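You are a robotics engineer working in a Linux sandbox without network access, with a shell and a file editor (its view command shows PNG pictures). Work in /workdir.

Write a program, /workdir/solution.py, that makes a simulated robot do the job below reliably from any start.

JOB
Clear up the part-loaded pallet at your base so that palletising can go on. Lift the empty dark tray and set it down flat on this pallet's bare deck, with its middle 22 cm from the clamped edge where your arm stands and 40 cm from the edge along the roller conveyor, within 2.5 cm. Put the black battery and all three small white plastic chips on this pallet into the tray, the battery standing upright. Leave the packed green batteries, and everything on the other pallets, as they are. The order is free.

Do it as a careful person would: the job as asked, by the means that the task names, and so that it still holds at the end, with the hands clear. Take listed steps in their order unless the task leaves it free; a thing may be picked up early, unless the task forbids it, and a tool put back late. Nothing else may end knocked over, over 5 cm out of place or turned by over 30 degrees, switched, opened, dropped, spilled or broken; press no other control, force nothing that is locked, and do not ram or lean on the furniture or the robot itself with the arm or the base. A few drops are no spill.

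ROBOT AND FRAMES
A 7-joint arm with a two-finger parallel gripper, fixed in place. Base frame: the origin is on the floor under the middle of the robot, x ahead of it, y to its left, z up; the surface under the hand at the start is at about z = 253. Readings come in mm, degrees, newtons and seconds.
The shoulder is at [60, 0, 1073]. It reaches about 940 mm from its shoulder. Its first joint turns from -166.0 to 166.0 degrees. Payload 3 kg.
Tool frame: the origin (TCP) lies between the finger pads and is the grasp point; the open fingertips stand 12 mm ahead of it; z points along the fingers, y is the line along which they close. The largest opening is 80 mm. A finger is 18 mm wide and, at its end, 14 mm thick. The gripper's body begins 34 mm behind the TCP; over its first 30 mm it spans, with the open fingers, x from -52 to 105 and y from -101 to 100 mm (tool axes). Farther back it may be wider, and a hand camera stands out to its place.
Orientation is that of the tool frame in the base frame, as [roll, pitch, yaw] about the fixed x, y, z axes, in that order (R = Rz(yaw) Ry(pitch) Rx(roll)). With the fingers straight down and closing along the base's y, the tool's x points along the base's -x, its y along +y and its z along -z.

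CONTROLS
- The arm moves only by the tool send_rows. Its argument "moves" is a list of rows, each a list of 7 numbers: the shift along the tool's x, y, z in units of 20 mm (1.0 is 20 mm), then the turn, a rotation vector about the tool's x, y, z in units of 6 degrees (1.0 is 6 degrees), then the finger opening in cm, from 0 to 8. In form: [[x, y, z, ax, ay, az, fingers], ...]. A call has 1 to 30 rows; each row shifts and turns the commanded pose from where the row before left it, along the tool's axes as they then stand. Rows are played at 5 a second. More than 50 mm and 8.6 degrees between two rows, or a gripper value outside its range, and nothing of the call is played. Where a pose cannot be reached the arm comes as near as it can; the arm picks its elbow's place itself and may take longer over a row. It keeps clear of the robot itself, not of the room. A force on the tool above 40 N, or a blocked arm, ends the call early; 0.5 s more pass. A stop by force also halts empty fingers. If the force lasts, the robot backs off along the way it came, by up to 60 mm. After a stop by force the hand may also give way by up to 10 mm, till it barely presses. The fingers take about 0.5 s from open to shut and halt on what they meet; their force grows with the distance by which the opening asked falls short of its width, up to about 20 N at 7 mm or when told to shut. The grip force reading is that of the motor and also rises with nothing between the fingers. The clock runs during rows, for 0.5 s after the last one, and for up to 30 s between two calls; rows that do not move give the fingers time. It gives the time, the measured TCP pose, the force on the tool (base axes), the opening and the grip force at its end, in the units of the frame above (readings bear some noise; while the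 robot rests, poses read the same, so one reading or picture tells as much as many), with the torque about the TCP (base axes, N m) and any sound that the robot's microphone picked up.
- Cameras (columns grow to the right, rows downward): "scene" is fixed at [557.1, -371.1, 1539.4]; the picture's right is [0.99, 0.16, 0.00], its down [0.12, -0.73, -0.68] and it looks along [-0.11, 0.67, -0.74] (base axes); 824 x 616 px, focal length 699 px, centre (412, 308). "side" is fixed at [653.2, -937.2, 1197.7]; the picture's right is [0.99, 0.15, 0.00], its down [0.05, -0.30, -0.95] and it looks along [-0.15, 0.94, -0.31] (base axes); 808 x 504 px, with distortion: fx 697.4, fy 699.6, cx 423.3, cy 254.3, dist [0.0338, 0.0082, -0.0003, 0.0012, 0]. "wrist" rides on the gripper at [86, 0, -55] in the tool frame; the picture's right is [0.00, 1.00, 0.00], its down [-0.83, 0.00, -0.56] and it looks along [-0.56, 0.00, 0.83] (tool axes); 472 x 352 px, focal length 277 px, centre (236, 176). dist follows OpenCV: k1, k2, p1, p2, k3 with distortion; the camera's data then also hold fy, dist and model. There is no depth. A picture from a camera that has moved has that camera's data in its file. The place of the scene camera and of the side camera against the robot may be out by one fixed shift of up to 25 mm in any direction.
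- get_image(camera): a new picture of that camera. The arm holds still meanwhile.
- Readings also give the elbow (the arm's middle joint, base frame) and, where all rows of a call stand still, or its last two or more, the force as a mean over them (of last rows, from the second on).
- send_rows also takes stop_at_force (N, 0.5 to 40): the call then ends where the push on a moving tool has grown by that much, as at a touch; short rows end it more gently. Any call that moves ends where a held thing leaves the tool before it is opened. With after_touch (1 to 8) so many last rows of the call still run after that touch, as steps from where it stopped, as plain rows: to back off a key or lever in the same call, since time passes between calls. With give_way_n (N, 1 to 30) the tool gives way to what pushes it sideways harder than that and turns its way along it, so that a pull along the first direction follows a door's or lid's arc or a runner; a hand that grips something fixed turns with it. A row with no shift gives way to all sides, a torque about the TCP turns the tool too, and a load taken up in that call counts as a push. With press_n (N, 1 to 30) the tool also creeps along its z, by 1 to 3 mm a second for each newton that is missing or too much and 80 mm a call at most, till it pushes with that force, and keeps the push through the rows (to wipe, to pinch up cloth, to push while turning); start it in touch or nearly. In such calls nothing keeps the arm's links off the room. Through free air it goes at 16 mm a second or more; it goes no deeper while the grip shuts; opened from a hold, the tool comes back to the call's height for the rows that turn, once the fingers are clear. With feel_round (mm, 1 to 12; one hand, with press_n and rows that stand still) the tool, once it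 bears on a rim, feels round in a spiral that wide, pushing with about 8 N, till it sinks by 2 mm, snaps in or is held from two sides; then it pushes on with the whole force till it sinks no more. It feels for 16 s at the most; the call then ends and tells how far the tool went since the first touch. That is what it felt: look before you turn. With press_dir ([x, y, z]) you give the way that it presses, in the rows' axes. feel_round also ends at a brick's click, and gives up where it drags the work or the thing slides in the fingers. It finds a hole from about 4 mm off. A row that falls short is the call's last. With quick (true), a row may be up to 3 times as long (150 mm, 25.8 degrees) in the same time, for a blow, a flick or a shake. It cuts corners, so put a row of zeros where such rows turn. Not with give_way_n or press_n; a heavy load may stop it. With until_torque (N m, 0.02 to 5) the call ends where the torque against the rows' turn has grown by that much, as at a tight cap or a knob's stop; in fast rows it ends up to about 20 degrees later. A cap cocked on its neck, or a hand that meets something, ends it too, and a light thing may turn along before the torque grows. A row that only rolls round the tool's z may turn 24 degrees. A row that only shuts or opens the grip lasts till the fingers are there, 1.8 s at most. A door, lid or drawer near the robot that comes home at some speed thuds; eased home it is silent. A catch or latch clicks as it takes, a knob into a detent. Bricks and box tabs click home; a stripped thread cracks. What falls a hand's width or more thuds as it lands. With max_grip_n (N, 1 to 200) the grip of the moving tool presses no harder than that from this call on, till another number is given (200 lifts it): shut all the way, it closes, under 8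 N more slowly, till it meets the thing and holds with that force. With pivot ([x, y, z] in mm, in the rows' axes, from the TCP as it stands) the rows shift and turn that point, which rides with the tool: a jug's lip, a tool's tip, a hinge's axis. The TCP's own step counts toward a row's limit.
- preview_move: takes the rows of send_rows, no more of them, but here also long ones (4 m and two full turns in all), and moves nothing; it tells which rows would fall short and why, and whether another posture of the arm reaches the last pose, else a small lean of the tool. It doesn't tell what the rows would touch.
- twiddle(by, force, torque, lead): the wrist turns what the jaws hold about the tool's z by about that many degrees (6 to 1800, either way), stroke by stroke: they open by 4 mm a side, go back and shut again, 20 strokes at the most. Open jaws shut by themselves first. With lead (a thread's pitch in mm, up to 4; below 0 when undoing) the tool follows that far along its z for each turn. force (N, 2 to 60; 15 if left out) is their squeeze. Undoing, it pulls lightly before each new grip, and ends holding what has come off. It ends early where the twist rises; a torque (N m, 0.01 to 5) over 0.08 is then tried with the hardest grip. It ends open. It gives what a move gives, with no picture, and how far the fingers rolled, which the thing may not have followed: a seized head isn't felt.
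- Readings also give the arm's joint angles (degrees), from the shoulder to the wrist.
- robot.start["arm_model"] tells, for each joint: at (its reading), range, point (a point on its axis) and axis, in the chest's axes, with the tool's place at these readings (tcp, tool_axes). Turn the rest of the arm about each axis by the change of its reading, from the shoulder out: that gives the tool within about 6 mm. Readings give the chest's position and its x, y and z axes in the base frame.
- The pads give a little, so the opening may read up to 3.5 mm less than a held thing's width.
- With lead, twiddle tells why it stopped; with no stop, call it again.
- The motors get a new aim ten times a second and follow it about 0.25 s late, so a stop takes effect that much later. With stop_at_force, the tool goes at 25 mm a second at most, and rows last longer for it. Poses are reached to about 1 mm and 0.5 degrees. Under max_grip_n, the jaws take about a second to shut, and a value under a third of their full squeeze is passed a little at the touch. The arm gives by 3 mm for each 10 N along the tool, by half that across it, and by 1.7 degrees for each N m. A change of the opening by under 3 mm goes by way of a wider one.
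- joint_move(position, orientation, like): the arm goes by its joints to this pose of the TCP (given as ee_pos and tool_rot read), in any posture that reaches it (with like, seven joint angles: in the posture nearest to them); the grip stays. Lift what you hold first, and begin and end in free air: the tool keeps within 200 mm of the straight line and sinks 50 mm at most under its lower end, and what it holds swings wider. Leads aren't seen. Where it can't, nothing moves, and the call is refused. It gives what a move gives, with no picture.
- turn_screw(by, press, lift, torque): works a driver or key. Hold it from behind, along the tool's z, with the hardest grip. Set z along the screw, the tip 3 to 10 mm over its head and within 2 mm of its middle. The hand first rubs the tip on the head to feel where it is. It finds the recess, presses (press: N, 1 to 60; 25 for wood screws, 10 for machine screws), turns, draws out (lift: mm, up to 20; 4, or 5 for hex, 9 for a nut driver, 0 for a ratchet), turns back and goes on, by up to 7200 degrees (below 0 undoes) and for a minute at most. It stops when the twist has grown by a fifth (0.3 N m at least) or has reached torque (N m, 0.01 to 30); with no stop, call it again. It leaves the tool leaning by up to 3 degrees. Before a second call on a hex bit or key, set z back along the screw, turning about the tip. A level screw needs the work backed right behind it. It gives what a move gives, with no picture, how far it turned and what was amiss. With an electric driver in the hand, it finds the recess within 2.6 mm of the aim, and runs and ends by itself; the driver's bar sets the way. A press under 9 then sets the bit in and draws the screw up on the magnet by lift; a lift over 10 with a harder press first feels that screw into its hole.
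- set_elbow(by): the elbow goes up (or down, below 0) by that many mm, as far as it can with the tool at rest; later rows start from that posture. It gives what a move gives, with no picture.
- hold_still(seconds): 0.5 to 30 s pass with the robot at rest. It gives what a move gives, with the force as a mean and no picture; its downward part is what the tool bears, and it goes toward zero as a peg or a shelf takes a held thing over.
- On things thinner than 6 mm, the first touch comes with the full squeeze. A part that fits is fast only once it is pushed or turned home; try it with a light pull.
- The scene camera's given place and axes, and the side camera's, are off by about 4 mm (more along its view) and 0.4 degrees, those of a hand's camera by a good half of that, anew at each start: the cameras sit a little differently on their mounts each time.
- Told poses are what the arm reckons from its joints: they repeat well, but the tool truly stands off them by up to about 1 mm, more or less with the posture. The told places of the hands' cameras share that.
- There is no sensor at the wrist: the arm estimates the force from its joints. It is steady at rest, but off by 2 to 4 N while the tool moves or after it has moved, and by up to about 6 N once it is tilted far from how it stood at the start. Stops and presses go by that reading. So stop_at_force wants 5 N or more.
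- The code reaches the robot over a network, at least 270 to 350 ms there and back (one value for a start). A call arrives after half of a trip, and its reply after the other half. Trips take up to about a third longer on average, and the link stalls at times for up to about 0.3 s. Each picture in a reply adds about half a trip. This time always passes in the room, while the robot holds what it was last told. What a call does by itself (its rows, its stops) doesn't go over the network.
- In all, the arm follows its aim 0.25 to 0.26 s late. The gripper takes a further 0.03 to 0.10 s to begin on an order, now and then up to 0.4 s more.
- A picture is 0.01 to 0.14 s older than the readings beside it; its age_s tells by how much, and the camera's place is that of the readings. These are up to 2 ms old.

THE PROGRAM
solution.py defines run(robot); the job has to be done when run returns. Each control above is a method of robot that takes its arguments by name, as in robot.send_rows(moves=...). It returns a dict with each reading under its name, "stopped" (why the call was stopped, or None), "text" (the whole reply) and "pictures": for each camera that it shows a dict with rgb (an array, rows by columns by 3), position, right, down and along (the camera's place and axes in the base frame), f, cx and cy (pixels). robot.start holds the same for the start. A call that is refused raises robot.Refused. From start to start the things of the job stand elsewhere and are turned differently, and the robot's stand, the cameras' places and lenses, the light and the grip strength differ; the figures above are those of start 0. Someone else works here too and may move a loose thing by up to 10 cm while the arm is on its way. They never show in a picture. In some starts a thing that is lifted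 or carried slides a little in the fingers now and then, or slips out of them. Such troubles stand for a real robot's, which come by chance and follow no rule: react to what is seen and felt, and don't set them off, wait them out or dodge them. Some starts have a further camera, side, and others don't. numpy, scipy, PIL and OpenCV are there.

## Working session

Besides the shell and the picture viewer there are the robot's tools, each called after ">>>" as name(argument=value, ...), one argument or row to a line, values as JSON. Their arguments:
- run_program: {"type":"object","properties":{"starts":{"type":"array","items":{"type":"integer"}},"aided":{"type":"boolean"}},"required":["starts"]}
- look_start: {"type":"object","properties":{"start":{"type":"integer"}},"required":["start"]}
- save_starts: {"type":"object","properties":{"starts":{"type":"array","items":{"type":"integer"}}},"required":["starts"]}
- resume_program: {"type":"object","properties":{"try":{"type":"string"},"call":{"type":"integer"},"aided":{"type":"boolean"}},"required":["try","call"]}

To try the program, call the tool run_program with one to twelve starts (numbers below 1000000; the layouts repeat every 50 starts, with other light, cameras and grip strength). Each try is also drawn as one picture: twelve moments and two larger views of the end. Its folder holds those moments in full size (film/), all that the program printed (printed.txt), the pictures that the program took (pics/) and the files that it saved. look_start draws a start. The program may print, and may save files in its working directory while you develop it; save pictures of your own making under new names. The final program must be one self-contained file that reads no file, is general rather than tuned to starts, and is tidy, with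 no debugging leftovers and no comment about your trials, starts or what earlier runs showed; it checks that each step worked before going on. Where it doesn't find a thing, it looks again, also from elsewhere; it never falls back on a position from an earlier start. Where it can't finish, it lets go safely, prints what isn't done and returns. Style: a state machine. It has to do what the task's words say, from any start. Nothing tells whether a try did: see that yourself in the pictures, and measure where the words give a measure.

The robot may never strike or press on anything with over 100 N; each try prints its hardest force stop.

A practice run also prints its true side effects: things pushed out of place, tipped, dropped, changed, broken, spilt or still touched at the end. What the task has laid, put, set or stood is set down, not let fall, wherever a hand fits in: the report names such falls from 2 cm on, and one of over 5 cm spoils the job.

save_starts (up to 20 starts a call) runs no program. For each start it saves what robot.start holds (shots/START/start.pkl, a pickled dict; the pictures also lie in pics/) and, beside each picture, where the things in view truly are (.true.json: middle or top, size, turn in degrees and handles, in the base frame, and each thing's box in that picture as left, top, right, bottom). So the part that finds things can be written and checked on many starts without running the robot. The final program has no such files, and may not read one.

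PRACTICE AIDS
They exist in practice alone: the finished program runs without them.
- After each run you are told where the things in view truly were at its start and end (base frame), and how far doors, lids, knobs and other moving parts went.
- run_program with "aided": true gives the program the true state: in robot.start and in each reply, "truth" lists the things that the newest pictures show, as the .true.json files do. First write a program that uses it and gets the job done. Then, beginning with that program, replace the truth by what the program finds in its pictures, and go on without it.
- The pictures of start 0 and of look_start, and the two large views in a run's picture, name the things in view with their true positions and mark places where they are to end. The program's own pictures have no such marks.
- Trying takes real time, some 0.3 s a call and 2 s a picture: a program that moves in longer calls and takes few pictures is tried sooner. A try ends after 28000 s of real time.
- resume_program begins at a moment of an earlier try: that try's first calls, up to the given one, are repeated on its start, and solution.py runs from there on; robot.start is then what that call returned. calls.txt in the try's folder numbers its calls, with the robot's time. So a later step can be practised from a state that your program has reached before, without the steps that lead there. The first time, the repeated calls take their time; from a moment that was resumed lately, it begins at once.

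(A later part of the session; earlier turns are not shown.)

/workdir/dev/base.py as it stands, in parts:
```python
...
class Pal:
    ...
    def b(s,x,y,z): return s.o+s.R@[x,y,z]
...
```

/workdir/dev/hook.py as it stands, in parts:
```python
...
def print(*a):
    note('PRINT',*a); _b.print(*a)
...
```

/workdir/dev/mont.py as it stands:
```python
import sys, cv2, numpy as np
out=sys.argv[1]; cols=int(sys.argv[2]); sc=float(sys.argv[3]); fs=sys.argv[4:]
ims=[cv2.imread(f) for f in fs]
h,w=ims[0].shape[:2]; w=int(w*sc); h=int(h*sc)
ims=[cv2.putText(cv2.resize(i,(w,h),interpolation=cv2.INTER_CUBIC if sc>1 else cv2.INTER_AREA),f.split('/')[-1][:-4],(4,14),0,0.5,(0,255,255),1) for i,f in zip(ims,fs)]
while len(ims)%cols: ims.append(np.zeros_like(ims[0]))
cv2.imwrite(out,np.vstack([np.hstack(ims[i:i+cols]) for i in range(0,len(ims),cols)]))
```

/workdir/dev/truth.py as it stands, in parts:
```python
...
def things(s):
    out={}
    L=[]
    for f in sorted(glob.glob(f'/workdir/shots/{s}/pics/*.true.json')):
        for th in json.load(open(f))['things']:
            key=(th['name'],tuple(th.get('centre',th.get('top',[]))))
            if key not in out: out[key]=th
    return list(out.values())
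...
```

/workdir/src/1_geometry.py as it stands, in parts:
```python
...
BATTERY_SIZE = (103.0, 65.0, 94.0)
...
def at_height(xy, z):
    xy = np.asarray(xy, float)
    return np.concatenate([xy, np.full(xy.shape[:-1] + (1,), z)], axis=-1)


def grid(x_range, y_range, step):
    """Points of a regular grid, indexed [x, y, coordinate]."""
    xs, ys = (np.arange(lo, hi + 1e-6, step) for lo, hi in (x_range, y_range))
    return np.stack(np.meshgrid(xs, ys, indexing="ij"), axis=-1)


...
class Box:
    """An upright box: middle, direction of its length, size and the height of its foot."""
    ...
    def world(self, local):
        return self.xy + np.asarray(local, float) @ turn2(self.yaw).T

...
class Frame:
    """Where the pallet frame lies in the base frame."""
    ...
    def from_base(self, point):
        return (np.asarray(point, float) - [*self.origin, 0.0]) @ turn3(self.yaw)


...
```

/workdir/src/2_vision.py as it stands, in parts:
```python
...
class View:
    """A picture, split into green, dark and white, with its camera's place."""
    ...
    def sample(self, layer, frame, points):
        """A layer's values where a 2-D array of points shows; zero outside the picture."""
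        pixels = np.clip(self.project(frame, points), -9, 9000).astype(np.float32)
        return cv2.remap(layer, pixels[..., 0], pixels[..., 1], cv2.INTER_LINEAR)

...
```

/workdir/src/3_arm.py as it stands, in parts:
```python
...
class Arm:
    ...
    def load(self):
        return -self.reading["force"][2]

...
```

```bash
cd /workdir; cut -c1-210 runs/008_start1/log.txt | head -100
```

```text
    == find_pallet call 0 t=0.0 Pose([ 477.6   67.3 1026.9] h-0 l-0) w 79.90 F [0.0, 0.0, 0.0] q [  9 -18   0 145   0  53   9]
    # 2 set_elbow [ 169.9  760.1 1059.7] F [-0.2, 2.0, 0.2] w 79.90 None []
    # 3 picture {'camera': 'wrist'}
       TRUE dark tray [569.8 539.6 730. ] -90 tilt 0
       TRUE plastic chip [347.1 900.9 622. ] -68 tilt 0
       TRUE plastic chip [183.8 268.1 622. ] -29 tilt 0
       TRUE plastic chip [ 96.1 842.2 622. ] -43 tilt 0
       TRUE battery [193.  837.3 667. ] -26 tilt 0
    # 5 picture {'camera': 'wrist'}
    == survey call 5 t=9.2 Pose([ 157.7  273.2 1060.8] h-0 l-24) w 79.90 F [-0.6, 1.4, 0.4] q [ 11   9   2 107 -13  85 -29]
    # 7 picture {'camera': 'wrist'}
    # 9 set_elbow [ 171.2  760.4 1058.5] F [0.5, 0.0, -1.3] w 79.90 None []
    # 10 picture {'camera': 'wrist'}
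    tray on deck 0.00 Box([524.8 569.3] 60 z620)
    # 12 picture {'camera': 'wrist'}
    tray on pack 0.75 Box([556.3 532.3] 90 z705)
    battery 0.77 Box([178.5 829.6] 154 z620)
    chip 361.00 Box([ 83.6 835.7] 132 z620)
    chip 350.00 Box([333.3 894.2] 108 z620)
    chip 294.00 Box([170.5 262.4] 144 z620)
    == choose call 12 t=20.2 Pose([ 400.1  530.6 1019.3] h0 l-8) w 79.90 F [-0.2, 0.9, -0.5] q [26 29 17 86 -9 75  0]
    == approach call 13 t=20.2 Pose([ 400.1  530.6 1019.3] h0 l-8) w 79.90 F [-0.2, 0.9, -0.5] q [26 29 17 86 -9 75  0]
    errand Box([170.5 262.4] 144 z620) Pose([170.5 262.4 632. ] h-36 l0) room 46.00 -> Box([180. 100.] 144 z620) Pose([180. 100. 632.] h-36 l0)
    # 15 picture {'camera': 'wrist'}
    chip 597.00 Box([186.5  11.1] 0 z620)
    chip 315.00 Box([170.1 262.6] 141 z620)
    == grip call 15 t=26.9 Pose([170.8 262.6 702.2] h-36 l0) w 43.90 F [-0.6, 0.1, -0.3] q [  6  41   2 123  -4  16   2]
    # 18 send_rows [169.8 262.9 632.9] F [-0.1, 0.6, 0.7] w 43.90 stopped in row 6: the force on the tool changed by as much as was asked; the commanded pose now lies on the ro []
    == carry call 20 t=37.0 Pose([169.8 262.8 633. ] h-36 l0) w 15.60 F [-0.4, 0.7, 0.0] q [  6  52   1 117  -4  11   1]
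    == set_down call 22 t=41.5 Pose([180.6  99.9 646.5] h-36 l-0) w 15.60 F [-0.3, 2.0, 0.0] q [-5 62  2 90 -4 29 -9]
    # 24 send_rows [180.9  99.2 633.2] F [-1.0, 0.3, -0.4] w 15.60 stopped in row 7: the force on the tool changed by as much as was asked; the commanded pose now lies on the ro []
    == survey call 26 t=48.5 Pose([179.7 100.3 672.4] h-36 l-0) w 43.50 F [-0.3, 0.2, -1.2] q [ -6  58   3  93  -4  30 -10]
    # 28 picture {'camera': 'wrist'}
       TRUE plastic chip [181.7  97.  622. ] -28 tilt 0
    # 30 set_elbow [ 170.4  759.8 1061.7] F [0.1, 2.0, -1.7] w 79.60 None []
    # 31 picture {'camera': 'wrist'}
    tray on deck 0.00 Box([524.8 569.3] 60 z620)
    # 33 set_elbow [ 398.4  528.9 1019.6] F [-0.7, 1.4, -1.0] w 79.60 None []
    # 34 picture {'camera': 'wrist'}
    tray on pack 0.74 Box([557.1 532.7] 90 z705)
    battery 0.78 Box([178.8 829.7] 154 z620)
    chip 356.00 Box([ 83.8 835.7] 129 z620)
    chip 333.00 Box([334.  894.3] 108 z620)
    chip 312.00 Box([181.6  99.2] 144 z620)
    == choose call 34 t=62.0 Pose([ 398.4  528.9 1019.6] h-0 l-8) w 79.60 F [-0.7, 1.4, -1.0] q [ 21  30  24  86 -12  76   2]
    == grip_tray call 34 t=62.0 Pose([ 398.4  528.9 1019.6] h-0 l-8) w 79.60 F [-0.7, 1.4, -1.0] q [ 21  30  24  86 -12  76   2]
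    # 36 set_elbow [409.3 533.  914.6] F [-0.1, 0.7, -1.5] w 49.60 None []
    # 37 picture {'camera': 'wrist'}
    tray close 0.35 Box([554.3 531.1] 90 z705)
    == carry_tray call 40 t=77.1 Pose([408.9 532.6 723.6] h90 l-0) w 3.10 F [0.0, 1.1, -1.2] q [ 32  53   8  94 -12  35 -88]
    sag 2.23 773.30 8.00
    sag 2.23 776.80 6.60
    == lay_tray call 43 t=86.9 Pose([ 72.9 398.4 778. ] h90 l0) w 3.70 F [0.9, 1.4, -6.7] q [   4   16    7  156  -15    8 -109]
    # 44 send_rows [ 73.3 397.8 744.2] F [-1.7, 1.2, -0.1] w 0.00 stopped in row 9: the held thing left the tool; the commanded pose is now the measured one []
    PRINT LAY_TRAY: the tray met something on its way down
    == recover call 44 t=89.4 Pose([ 73.3 397.8 744.2] h90 l-0) w 0.00 F [-1.7, 1.2, -0.1] q [   8   23    2  154  -18    2 -107]
    == survey call 46 t=92.9 Pose([ 73.4 397.7 799.6] h90 l-0) w 29.90 F [-0.9, 0.5, -1.2] q [   0   12   12  158  -12   11 -112]
    # 48 picture {'camera': 'wrist'}
       TRUE dark tray [216.7 398.9 645. ] -90 tilt 0
    # 50 set_elbow [ 168.7  760.5 1060.4] F [0.2, 1.6, -0.7] w 79.90 None []
    # 51 picture {'camera': 'wrist'}
    tray on deck 0.84 Box([216.6 399.6] 91 z620)
    battery 0.76 Box([178.5 829.6] 154 z620)
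    chip 351.00 Box([333.5 894.2] 108 z620)
    chip 348.00 Box([ 83.3 835.7] 129 z620)
    chip 307.00 Box([181.9  99. ] 141 z620)
    == choose call 51 t=102.4 Pose([ 168.7  760.5 1060.4] h0 l-24) w 79.90 F [0.2, 1.6, -0.7] q [ 31   0  33 118   7  85  16]
    == approach call 52 t=102.4 Pose([ 168.7  760.5 1060.4] h0 l-24) w 79.90 F [0.2, 1.6, -0.7] q [ 31   0  33 118   7  85  16]
    errand Box([178.5 829.6] 154 z620) Pose([178.5 829.6 688. ] h154 l0) room 58.25 -> Box([218.5 279.7] 139 z623) Pose([218.5 279.7 691. ] h139 l0)
    # 54 set_elbow [179.2 831.7 773.3] F [-1.3, 0.3, 0.1] w 79.90 None []
    # 55 picture {'camera': 'wrist'}
       TRUE battery [235.7 900.9 667. ] -26 tilt 0
    battery 0.00 Box([226.2 868.5] 172 z620)
    PRINT APPROACH: it no longer lies where it was seen
    == recover call 55 t=111.9 Pose([179.2 831.7 773.3] h154 l0) w 79.90 F [-1.3, 0.3, 0.1] q [  55   28   16  135  -21   19 -110]
    == survey call 56 t=113.8 Pose([179.  830.9 799.6] h154 l-0) w 79.90 F [0.1, 1.0, -0.9] q [  53   24   18  136  -19   23 -112]
    # 58 picture {'camera': 'wrist'}
    # 60 set_elbow [ 169.2  279.7 1061.2] F [-0.8, 1.5, -1.9] w 79.90 None []
    # 61 picture {'camera': 'wrist'}
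    tray on deck 0.84 Box([216.6 399.8] 91 z620)
    battery 0.78 Box([233.  900.8] 154 z620)
    chip 348.00 Box([ 83.2 836.2] 129 z620)
    chip 330.00 Box([333.4 894.9] 117 z620)
    chip 311.00 Box([181.9  99.1] 144 z620)
    == choose call 61 t=125.2 Pose([ 169.2  279.7 1061.2] h0 l-24) w 79.90 F [-0.8, 1.5, -1.9] q [ 35  11 -22 105  -9  85 -31]
    == approach call 62 t=125.2 Pose([ 169.2  279.7 1061.2] h0 l-24) w 79.90 F [-0.8, 1.5, -1.9] q [ 35  11 -22 105  -9  85 -31]
    errand Box([233.  900.8] 154 z620) Pose([233.  900.8 688. ] h154 l0) room 52.48 -> Box([218.4 279.8] 139 z623) Pose([218.4 279.8 691. ] h139 l0)
    # 64 picture {'camera': 'wrist'}
    battery 0.81 Box([237.8 901.2] 154 z620)
    == grip call 64 t=133.5 Pose([234.1 901.1 773.5] h154 l-0) w 79.90 F [0.0, 0.6, -1.0] q [  62   36   14  118  -18   28 -109]
    == carry call 67 t=141.5 Pose([238.4 900.8 687.1] h154 l-0) w 64.90 F [-0.2, 1.9, -0.4] q [  65   48   10  111  -22   22 -107]
    == set_down call 70 t=153.3 Pose([218.4 279.7 709.4] h139 l-0) w 65.60 F [-1.5, 3.9, 2.5] q [   1   43    9  117  -18   21 -159]
    # 71 send_rows [216.7 279.4 709.5] F [-1.9, 2.1, -6.3] w 65.60 stopped in row 2: the force on the tool changed by as much as was asked; the commanded pose now lies on the ro []
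    == survey call 73 t=158.5 Pose([217.4 280.  748.6] h139 l0) w 79.60 F [-0.4, 0.2, -1.5] q [  -2   38   12  119  -18   25 -160]
    # 75 picture {'camera': 'wrist'}
       TRUE dark tray [163.2  24.9 645. ] -100 tilt 0
       TRUE plastic chip [-46.5 253.6 255. ] -149 tilt 180
       TRUE battery [210.9 284.4 667. ] -43 tilt 0
    # 77 set_elbow [ 168.7  759.9 1059.8] F [-1.1, 1.1, -1.8] w 79.60 None []
    # 78 picture {'camera': 'wrist'}
```

View /workdir/runs/008_start1/film.png

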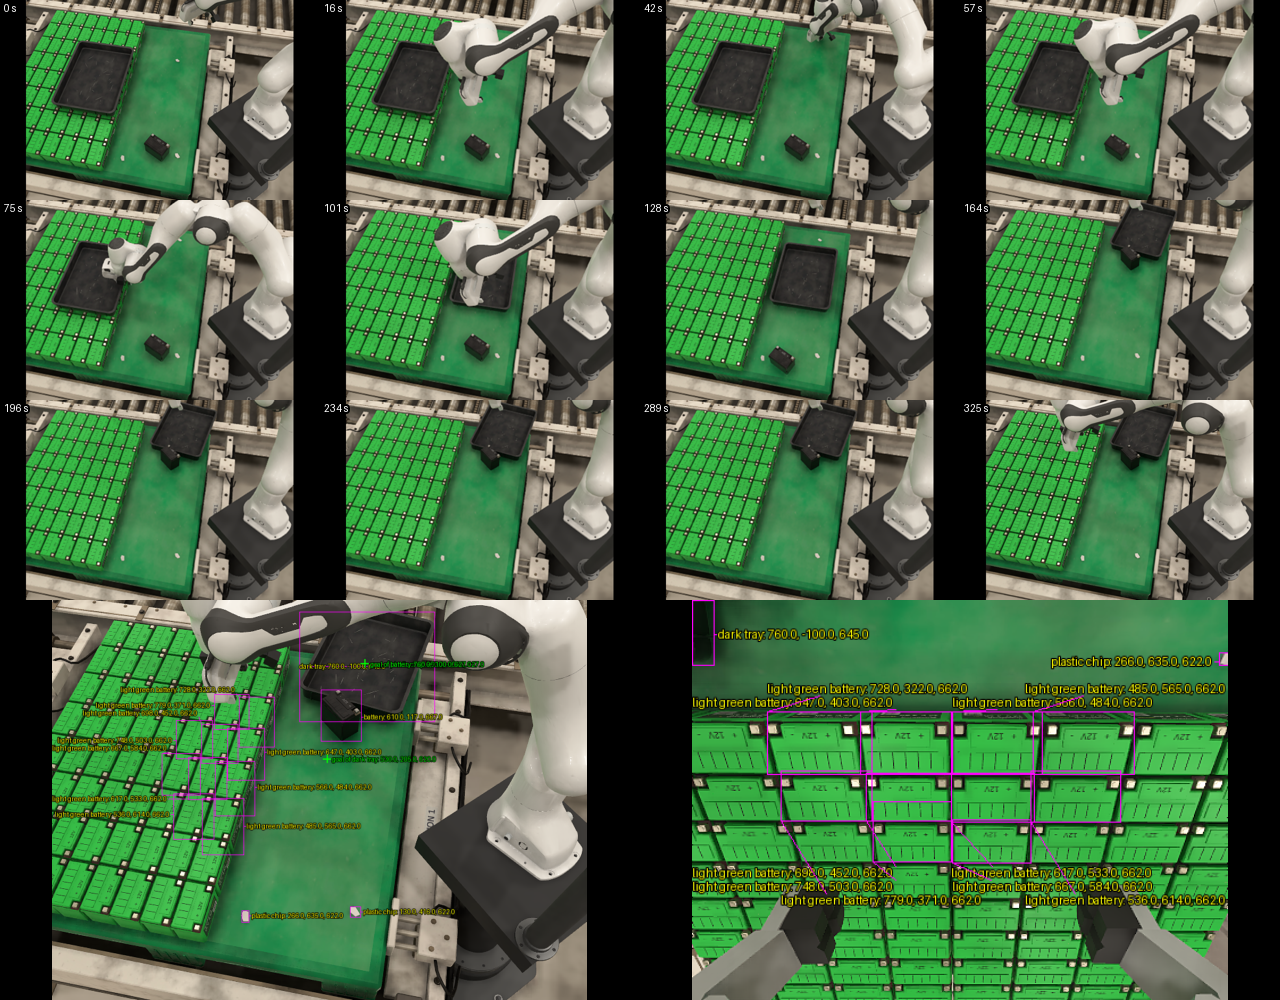

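```bash
cd /workdir; grep -n "" runs/008_start0/log.txt | cut -c1-200 | sed -n '1,400p' | grep -v "set_elbow\|picture" | awk 'NR>60 && NR<135'; sed -n 64,74p runs/008_start1/calls.txt | cut -c1-300
```

```text
75:    == survey call 62 t=124.8 Pose([159.9 100.  672.4] h0 l-0) w 44.40 F [-1.1, 0.9, -1.8] q [  1  57  -5  95   9  28 -55]
77:       TRUE plastic chip [158.8  98.9 622. ] -188 tilt 0
79:    tray on deck 0.00 Box([517.7 557.1] 60 z620)
81:    tray on pack 0.76 Box([553.6 529.1] 90 z705)
82:    battery 0.86 Box([103.8 742.1] 96 z620)
83:    chip 408.00 Box([197.5 984.9] 90 z620)
84:    chip 391.00 Box([201.7 692.9] 105 z620)
85:    chip 380.00 Box([201.2 699.2] 105 z620)
86:    chip 333.00 Box([161.1  98.6] 0 z620)
87:    chip 113.00 Box([ 37.  993.4] 0 z620)
88:    == choose call 68 t=136.1 Pose([ 399.6  529.4 1019.3] h0 l-8) w 80.10 F [-1.1, 0.2, 0.0] q [36 28  5 85 -3 75 -4]
89:    == grip_tray call 68 t=136.1 Pose([ 399.6  529.4 1019.3] h0 l-8) w 80.10 F [-1.1, 0.2, 0.0] q [36 28  5 85 -3 75 -4]
91:    tray close 0.35 Box([552.  530.9] 90 z705)
92:    == carry_tray call 73 t=149.0 Pose([404.9 529.7 724.1] h90 l0) w 3.00 F [-0.5, 0.6, 0.1] q [ 27  53  13  93 -18  36 -85]
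93:    sag 9.46 771.10 5.70
94:    sag 18.43 814.50 5.20
95:    sag 27.32 856.80 5.50
96:    sag 28.07 897.20 6.50
97:    == lay_tray call 78 t=163.4 Pose([ 97.3 399.7 897. ] h90 l0) w 12.90 F [-0.5, 1.6, -6.6] q [   1   -5   16  154    3   30 -120]
98:    # 81 send_rows [ 71.2 399.5 641.7] F [-1.1, 1.4, -2.2] w 3.00 stopped in row 4: the force on the tool changed by as much as was asked; the commanded pose now lies on the ro []
99:    == survey call 83 t=182.2 Pose([ 71.1 399.9 701.4] h90 l-0) w 50.10 F [0.0, 0.8, -1.9] q [  14   32   -2  151  -17   -3 -106]
101:       TRUE dark tray [219.9 404.3 645. ] -90 tilt 0
104:    tray on deck 0.82 Box([221.8 399.7] 90 z620)
105:    battery 0.87 Box([103.8 741.6] 96 z620)
106:    chip 432.00 Box([197.9 984.3] 93 z620)
107:    chip 387.00 Box([201.5 692.8] 105 z620)
108:    chip 387.00 Box([201.4 699. ] 108 z620)
109:    chip 339.00 Box([161.3  98.6] 165 z620)
110:    chip 151.00 Box([ 39.  993.3] 0 z620)
111:    == choose call 88 t=192.2 Pose([ 169.4  760.4 1058.6] h0 l-24) w 80.10 F [-0.3, -0.2, -1.8] q [ 32   0  31 118   7  85  16]
112:    == approach call 89 t=192.2 Pose([ 169.4  760.4 1058.6] h0 l-24) w 80.10 F [-0.3, -0.2, -1.8] q [ 32   0  31 118   7  85  16]
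113:    errand Box([103.8 741.6] 96 z620) Pose([103.8 741.6 688. ] h96 l0) room 41.00 -> Box([222.1 279.7] 96 z623) Pose([222.1 279.7 691. ] h96 l0)
115:    battery 0.82 Box([101.8 741.1] 95 z620)
116:    == grip call 91 t=198.5 Pose([103.9 740.4 773. ] h96 l-0) w 80.10 F [-1.4, 0.4, -0.4] q [ 39  20  20 152 -37  11 -47]
117:    == carry call 94 t=206.3 Pose([101.7 740.7 688.3] h95 l0) w 65.10 F [0.6, 1.0, 0.2] q [ 58  36  -1 144 -50  -1 -33]
118:    == set_down call 97 t=216.0 Pose([222.2 280.  705.9] h96 l0) w 65.10 F [-1.7, 1.5, -14.5] q [ -10   47   20  114  -35   25 -105]
119:    # 99 send_rows [222.2 278.6 692.3] F [-1.2, -0.3, -9.7] w 65.10 stopped in row 6: the force on the tool changed by as much as was asked; the commanded pose now lies on the ro []
120:    == survey call 101 t=223.0 Pose([222.2 279.1 732.6] h96 l-0) w 80.10 F [-0.3, 0.7, -1.5] q [ -12   43   21  116  -34   27 -106]
122:       TRUE battery [222.6 281.3 671. ] -84 tilt 0
125:    tray on deck 0.82 Box([221.6 400.1] 90 z620)
126:    battery 0.52 Box([  1.2 925.4] 1 z620)
127:    chip 420.00 Box([198. 984.] 90 z620)
128:    chip 389.00 Box([201.5 698.9] 105 z620)
129:    chip 386.00 Box([201.7 693.1] 105 z620)
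130:    chip 330.00 Box([160.7  99. ] 165 z620)
131:    chip 236.00 Box([212.7 326.7] 0 z623)
132:    chip 160.00 Box([223.1 226. ] 0 z623)
133:    == choose call 106 t=232.7 Pose([ 170.1  759.5 1060.2] h0 l-24) w 80.10 F [-0.5, 0.3, -0.5] q [ 22   0  41 117   7  86  16]
134:    == approach call 107 t=232.7 Pose([ 170.1  759.5 1060.2] h0 l-24) w 80.10 F [-0.5, 0.3, -0.5] q [ 22   0  41 117   7  86  16]
135:    errand Box([  1.2 925.4] 1 z620) Pose([  1.2 925.4 688. ] h181 l0) room 21.00 -> Box([281.6 400.1] -29 z623) Pose([281.6 400.1 691. ] h151 l0)
138:    battery 0.00 Box([-34.4 968.7] 82 z620)
139:    PRINT APPROACH: it no longer lies where it was seen
140:    == recover call 110 t=244.2 Pose([  1.3 926.4 773.4] h181 l0) w 80.10 F [0.0, 1.3, -0.4] q [  70   22   20  148  -32   14 -106]
141:    == survey call 111 t=246.0 Pose([8.000e-01 9.261e+02 8.001e+02] h181 l0) w 80.10 F [-0.3, 0.8, -1.3] q [  65   17   27  149  -26   17 -110]
144:    tray on deck 0.81 Box([221.6 399.8] 90 z620)
145:    battery 0.51 Box([  1.6 925.8] 1 z620)
146:    chip 402.00 Box([197.7 984.8] 96 z620)
147:    chip 400.00 Box([201.4 692.5] 105 z620)
148:    chip 389.00 Box([201.4 699.3] 111 z620)
149:    chip 325.00 Box([161.1  98.4] 0 z620)
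150:    chip 204.00 Box([213.3 326.5] 0 z623)
151:    chip 141.00 Box([223.9 224.9] 0 z623)
152:    == choose call 115 t=256.7 Pose([ 170.4  279.5 1060.5] h-0 l-24) w 80.10 F [-1.9, -0.1, 0.2] q [ 27  11 -14 104 -10  86 -30]
153:    == approach call 116 t=256.7 Pose([ 170.4  279.5 1060.5] h-0 l-24) w 80.10 F [-1.9, -0.1, 0.2] q [ 27  11 -14 104 -10  86 -30]
154:    errand Box([  1.6 925.8] 1 z620) Pose([  1.6 925.8 688. ] h181 l0) room 21.00 -> Box([251.6 414.9] -14 z623) Pose([251.6 414.9 691. ] h166 l0)
156:    battery 0.00 Box([-36.7 969.4] 82 z620)
157:    PRINT APPROACH: it no longer lies where it was seen
158:    == recover call 118 t=266.1 Pose([3.000e-01 9.261e+02 7.733e+02] h181 l-0) w 80.10 F [-0.9, 0.7, 1.7] q [  82   20   11  149  -20   11 -115]
159:    == survey call 119 t=267.9 Pose([-1.000e-01  9.254e+02  7.996e+02] h181 l-0) w 80.10 F [-2.4, 0.1, -1.4] q [  79   16   15  150  -16   15 -117]
163:    tray on deck 0.82 Box([221.8 400. ] 90 z620)
164:    battery 0.51 Box([  1.9 926.1] 1 z620)
165:    chip 416.00 Box([198.  984.1] 99 z620)
166:    chip 391.00 Box([201.5 693.4] 105 z620)
167:    chip 385.00 Box([201.5 699. ] 108 z620)
64 133.8 s get_image
65 135.2 s send_rows
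66 139.6 s send_rows
67 141.5 s send_rows
68 143.2 s send_rows
69 150.1 s send_rows
70 153.3 s send_rows
71 154.6 s send_rows
72 156.9 s send_rows
73 158.5 s send_rows
74 164.2 s send_rows
```

```bash
cd /workdir; ls runs/008_start0/pics | grep png | head -40 | tr '\n' ' '; grep "picture" runs/008_start0/log.txt | head -24 | awk '{print $2}' | tr '\n' ' '
```

```text
000_scene.png 000_side.png 000_wrist.png 002_wrist.png 005_wrist.png 007_wrist.png 010_wrist.png 012_wrist.png 016_wrist.png 031_wrist.png 033_wrist.png 036_wrist.png 040_wrist.png 057_wrist.png 060_wrist.png 062_wrist.png 066_wrist.png 083_wrist.png 086_wrist.png 088_wrist.png 091_wrist.png 110_wrist.png 113_wrist.png 117_wrist.png 131_wrist.png 134_wrist.png 139_wrist.png 142_wrist.png 145_wrist.png 148_wrist.png 152_wrist.png 155_wrist.png 159_wrist.png 162_wrist.png 165_wrist.png 169_wrist.png 174_wrist.png 177_wrist.png 180_wrist.png 185_wrist.png 2 4 6 8 10 13 24 26 28 31 44 46 48 51 64 66 68 70 85 88 91 103 106 110 
```

```bash
cd /workdir; python3 dev/mont.py pics/m.png 2 1.6 runs/008_start0/pics/{131,134,139,091}_wrist.png
```

```text
(no output)
```

View /workdir/pics/m.png

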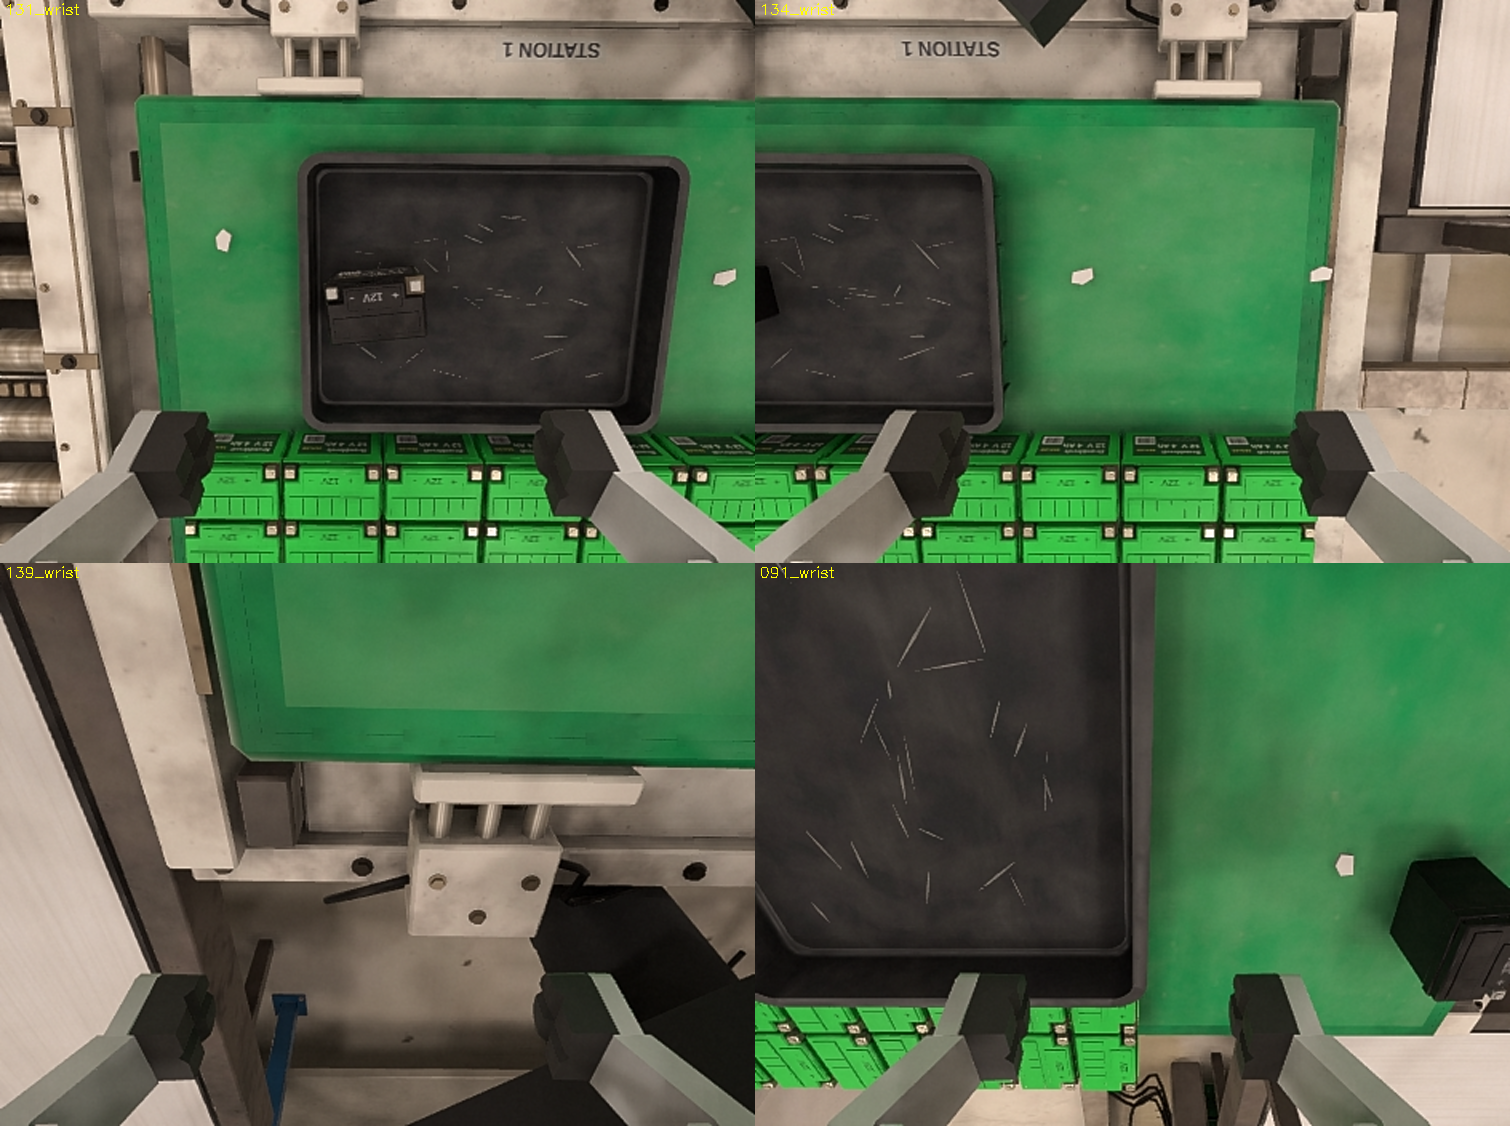

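```bash
cd /workdir; cat > dev/t3.py <<'E'
import sys,time,pickle,glob; sys.path.insert(0,'/workdir/dev')
exec(open('/workdir/src/1_geometry.py').read()+open('/workdir/src/2_vision.py').read())
from truth import things
from base import Pal
ims=[]
for n in ('b1','s2'):
  row=[]
  for s in (1,2,3,4,7,9):
    ths=things(s); P=Pal(ths); v=View(pickle.load(open(f'/workdir/runs/006_start{s}/{n}_wrist.pkl','rb'))['pic'],80)
    f=Frame(P.o[:2],P.yaw); b=[t for t in ths if t['name']=='battery'][0]
    B=Box(f.from_base(b['centre'])[:2],b['yaw']-P.yaw,BATTERY_SIZE)
    cells=grid((-70,70),(-55,55),0.5); pts=at_height(B.world(cells),713)
    rgb=v.sample(np.asarray(v.picture['rgb']),f,pts); w=v.sample(v.white,f,pts)>0.6
    lab,k=ndimage.label(w)
    print(n,s,[(cells[lab==i].mean(0).round(1).tolist(),(lab==i).sum()/4) for i in range(1,k+1) if (lab==i).sum()>120])
    row.append(rgb)
  ims.append(np.hstack(row))
cv2.imwrite('/workdir/pics/m.png',np.vstack(ims)[...,::-1])
E
python3 dev/t3.py
```

```text
b1 1 [([-44.0, -23.9], np.float64(147.5)), ([39.7, -22.3], np.float64(102.25))]
b1 2 [([-40.7, -23.7], np.float64(159.0)), ([-9.8, -44.4], np.float64(169.0)), ([-2.1, -17.8], np.float64(39.0)), ([43.2, -23.9], np.float64(117.5)), ([67.9, 50.8], np.float64(45.5))]
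b1 3 [([-42.0, -23.7], np.float64(158.75)), ([0.4, -15.8], np.float64(47.75)), ([55.4, 10.8], np.float64(2305.0)), ([43.3, -22.1], np.float64(112.25))]
b1 4 [([-41.6, -30.3], np.float64(209.5)), ([39.8, -24.6], np.float64(116.5))]
b1 7 [([-41.6, -24.9], np.float64(159.5)), ([43.2, -24.5], np.float64(112.75))]
b1 9 [([-68.6, 49.3], np.float64(43.0)), ([-39.8, -23.3], np.float64(166.75)), ([-4.4, 52.2], np.float64(68.5)), ([-2.5, -16.2], np.float64(38.5)), ([42.2, -22.2], np.float64(111.0))]
s2 1 [([-43.4, -24.3], np.float64(149.25)), ([41.3, -23.2], np.float64(97.5))]
s2 2 [([-66.1, -44.3], np.float64(105.25)), ([-42.6, -25.8], np.float64(172.25)), ([47.6, -26.2], np.float64(2541.25))]
s2 3 [([-41.9, -24.9], np.float64(156.0)), ([42.2, -24.1], np.float64(106.75)), ([64.5, 45.5], np.float64(248.5))]
s2 4 [([-45.0, -26.2], np.float64(138.5)), ([46.4, -41.1], np.float64(1444.0))]
s2 7 [([-42.3, -27.1], np.float64(152.0)), ([42.6, -26.1], np.float64(108.25))]
s2 9 [([-43.1, -23.6], np.float64(171.5)), ([-35.1, 51.9], np.float64(93.5)), ([41.5, -23.1], np.float64(110.5))]
```

View /workdir/pics/m.png

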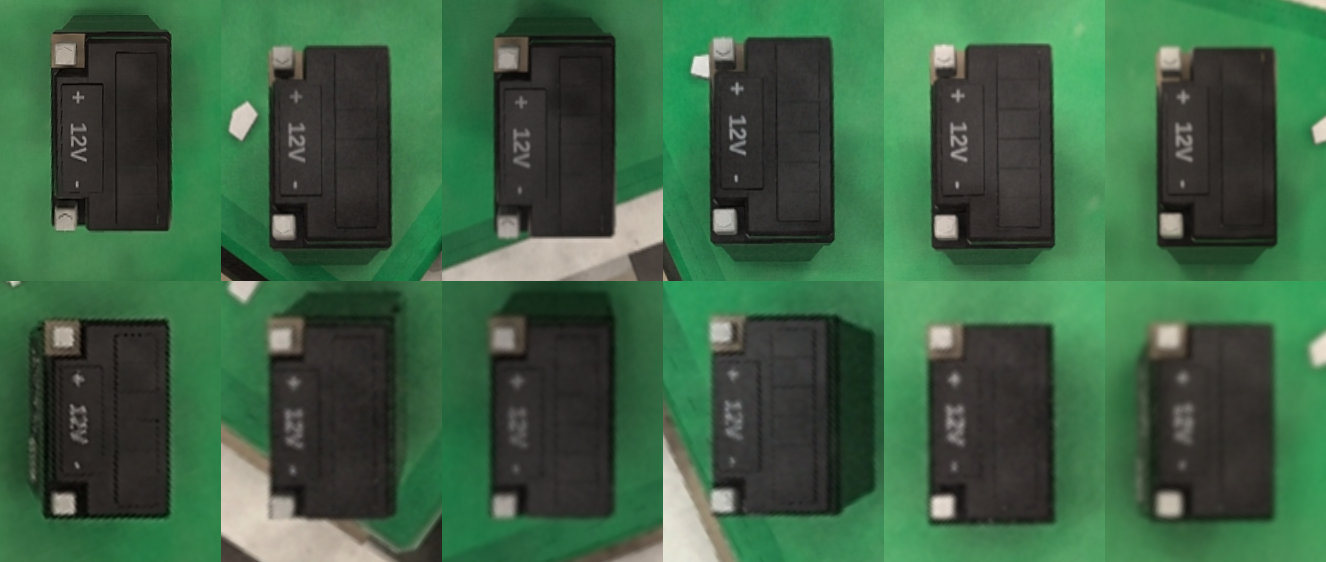

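```bash
cd /workdir; cat > dev/t4.py <<'E'
import sys,time,pickle,glob; sys.path.insert(0,'/workdir/dev')
exec(open('/workdir/src/1_geometry.py').read()+open('/workdir/src/2_vision.py').read())
from truth import things
from base import Pal
for s in (1,2,3,4,7,9):
    ths=things(s); P=Pal(ths); f=Frame(P.o[:2],P.yaw); out=[]
    for n,ys,ye,sg in (('s1',(60,150),0,-1),('s1',(300,600),None,0),('s2',(500,750),None,0),('s2',(900,960),1000,1)):
        v=View(pickle.load(open(f'/workdir/runs/006_start{s}/{n}_wrist.pkl','rb'))['pic'],80)
        g=v.sample(v.green,f,at_height(grid((-30,30),ys,1.),620)); out.append(('x',round(30-np.median(g.sum(0))+.5,1)))
        if ye is not None:
            g=v.sample(v.green,f,at_height(grid((40,300),(ye-30,ye+30),1.),620)); out.append(('y',round(ye+sg*(np.median(g.sum(1))-30.5),1)))
    print(s,' '.join(f'{a}={b:.1f}' for a,b in out))
E
python3 dev/t4.py; python3 - <<'E'
import sys; sys.path.insert(0,'/workdir/dev')
from truth import things
print([t for t in things(0) if 'pallet' in t['name'] or 'tray' in t['name']])
E
cat start0/pics/000_scene.json | head -30; ls start0 start0/pics
```

```text
1 x=3.2 y=2.0 x=3.3 x=2.7 x=3.0 y=991.7
2 x=3.8 y=1.9 x=4.1 x=1.0 x=1.4 y=994.1
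3 x=4.3 y=0.2 x=2.2 x=4.6 x=3.0 y=991.9
4 x=5.8 y=-0.8 x=5.3 x=5.3 x=4.3 y=993.6
7 x=4.6 y=1.2 x=3.1 x=2.7 x=2.7 y=995.9
9 x=4.2 y=1.3 x=2.7 x=2.8 x=1.8 y=992.0
[{'name': 'dark tray', 'centre': [679.0, 537.0, 730.0], 'size': [416.0, 310.0, 50.0], 'yaw': -45.0, 'tilt': 0, 'foot_top_z': [705.0, 755.0], 'box': [429, 148, 730, 367]}, {'name': 'near left pallet', 'top': [441.0, 252.0, 620.0], 'size': [840.0, 320.0], 'yaw': -45.0}]
{"position": [557.1, -371.1, 1539.4], "right": [0.9866, 0.1634, 0.0], "down": [0.1202, -0.7256, -0.6776], "along": [-0.1107, 0.6685, -0.7355], "f": 698.6, "cx": 412.0, "cy": 308.0, "age_s": 0.042}start0:
pics

start0/pics:
000_scene.json
000_scene.png
000_side.json
000_side.png
000_wrist.json
000_wrist.png
```

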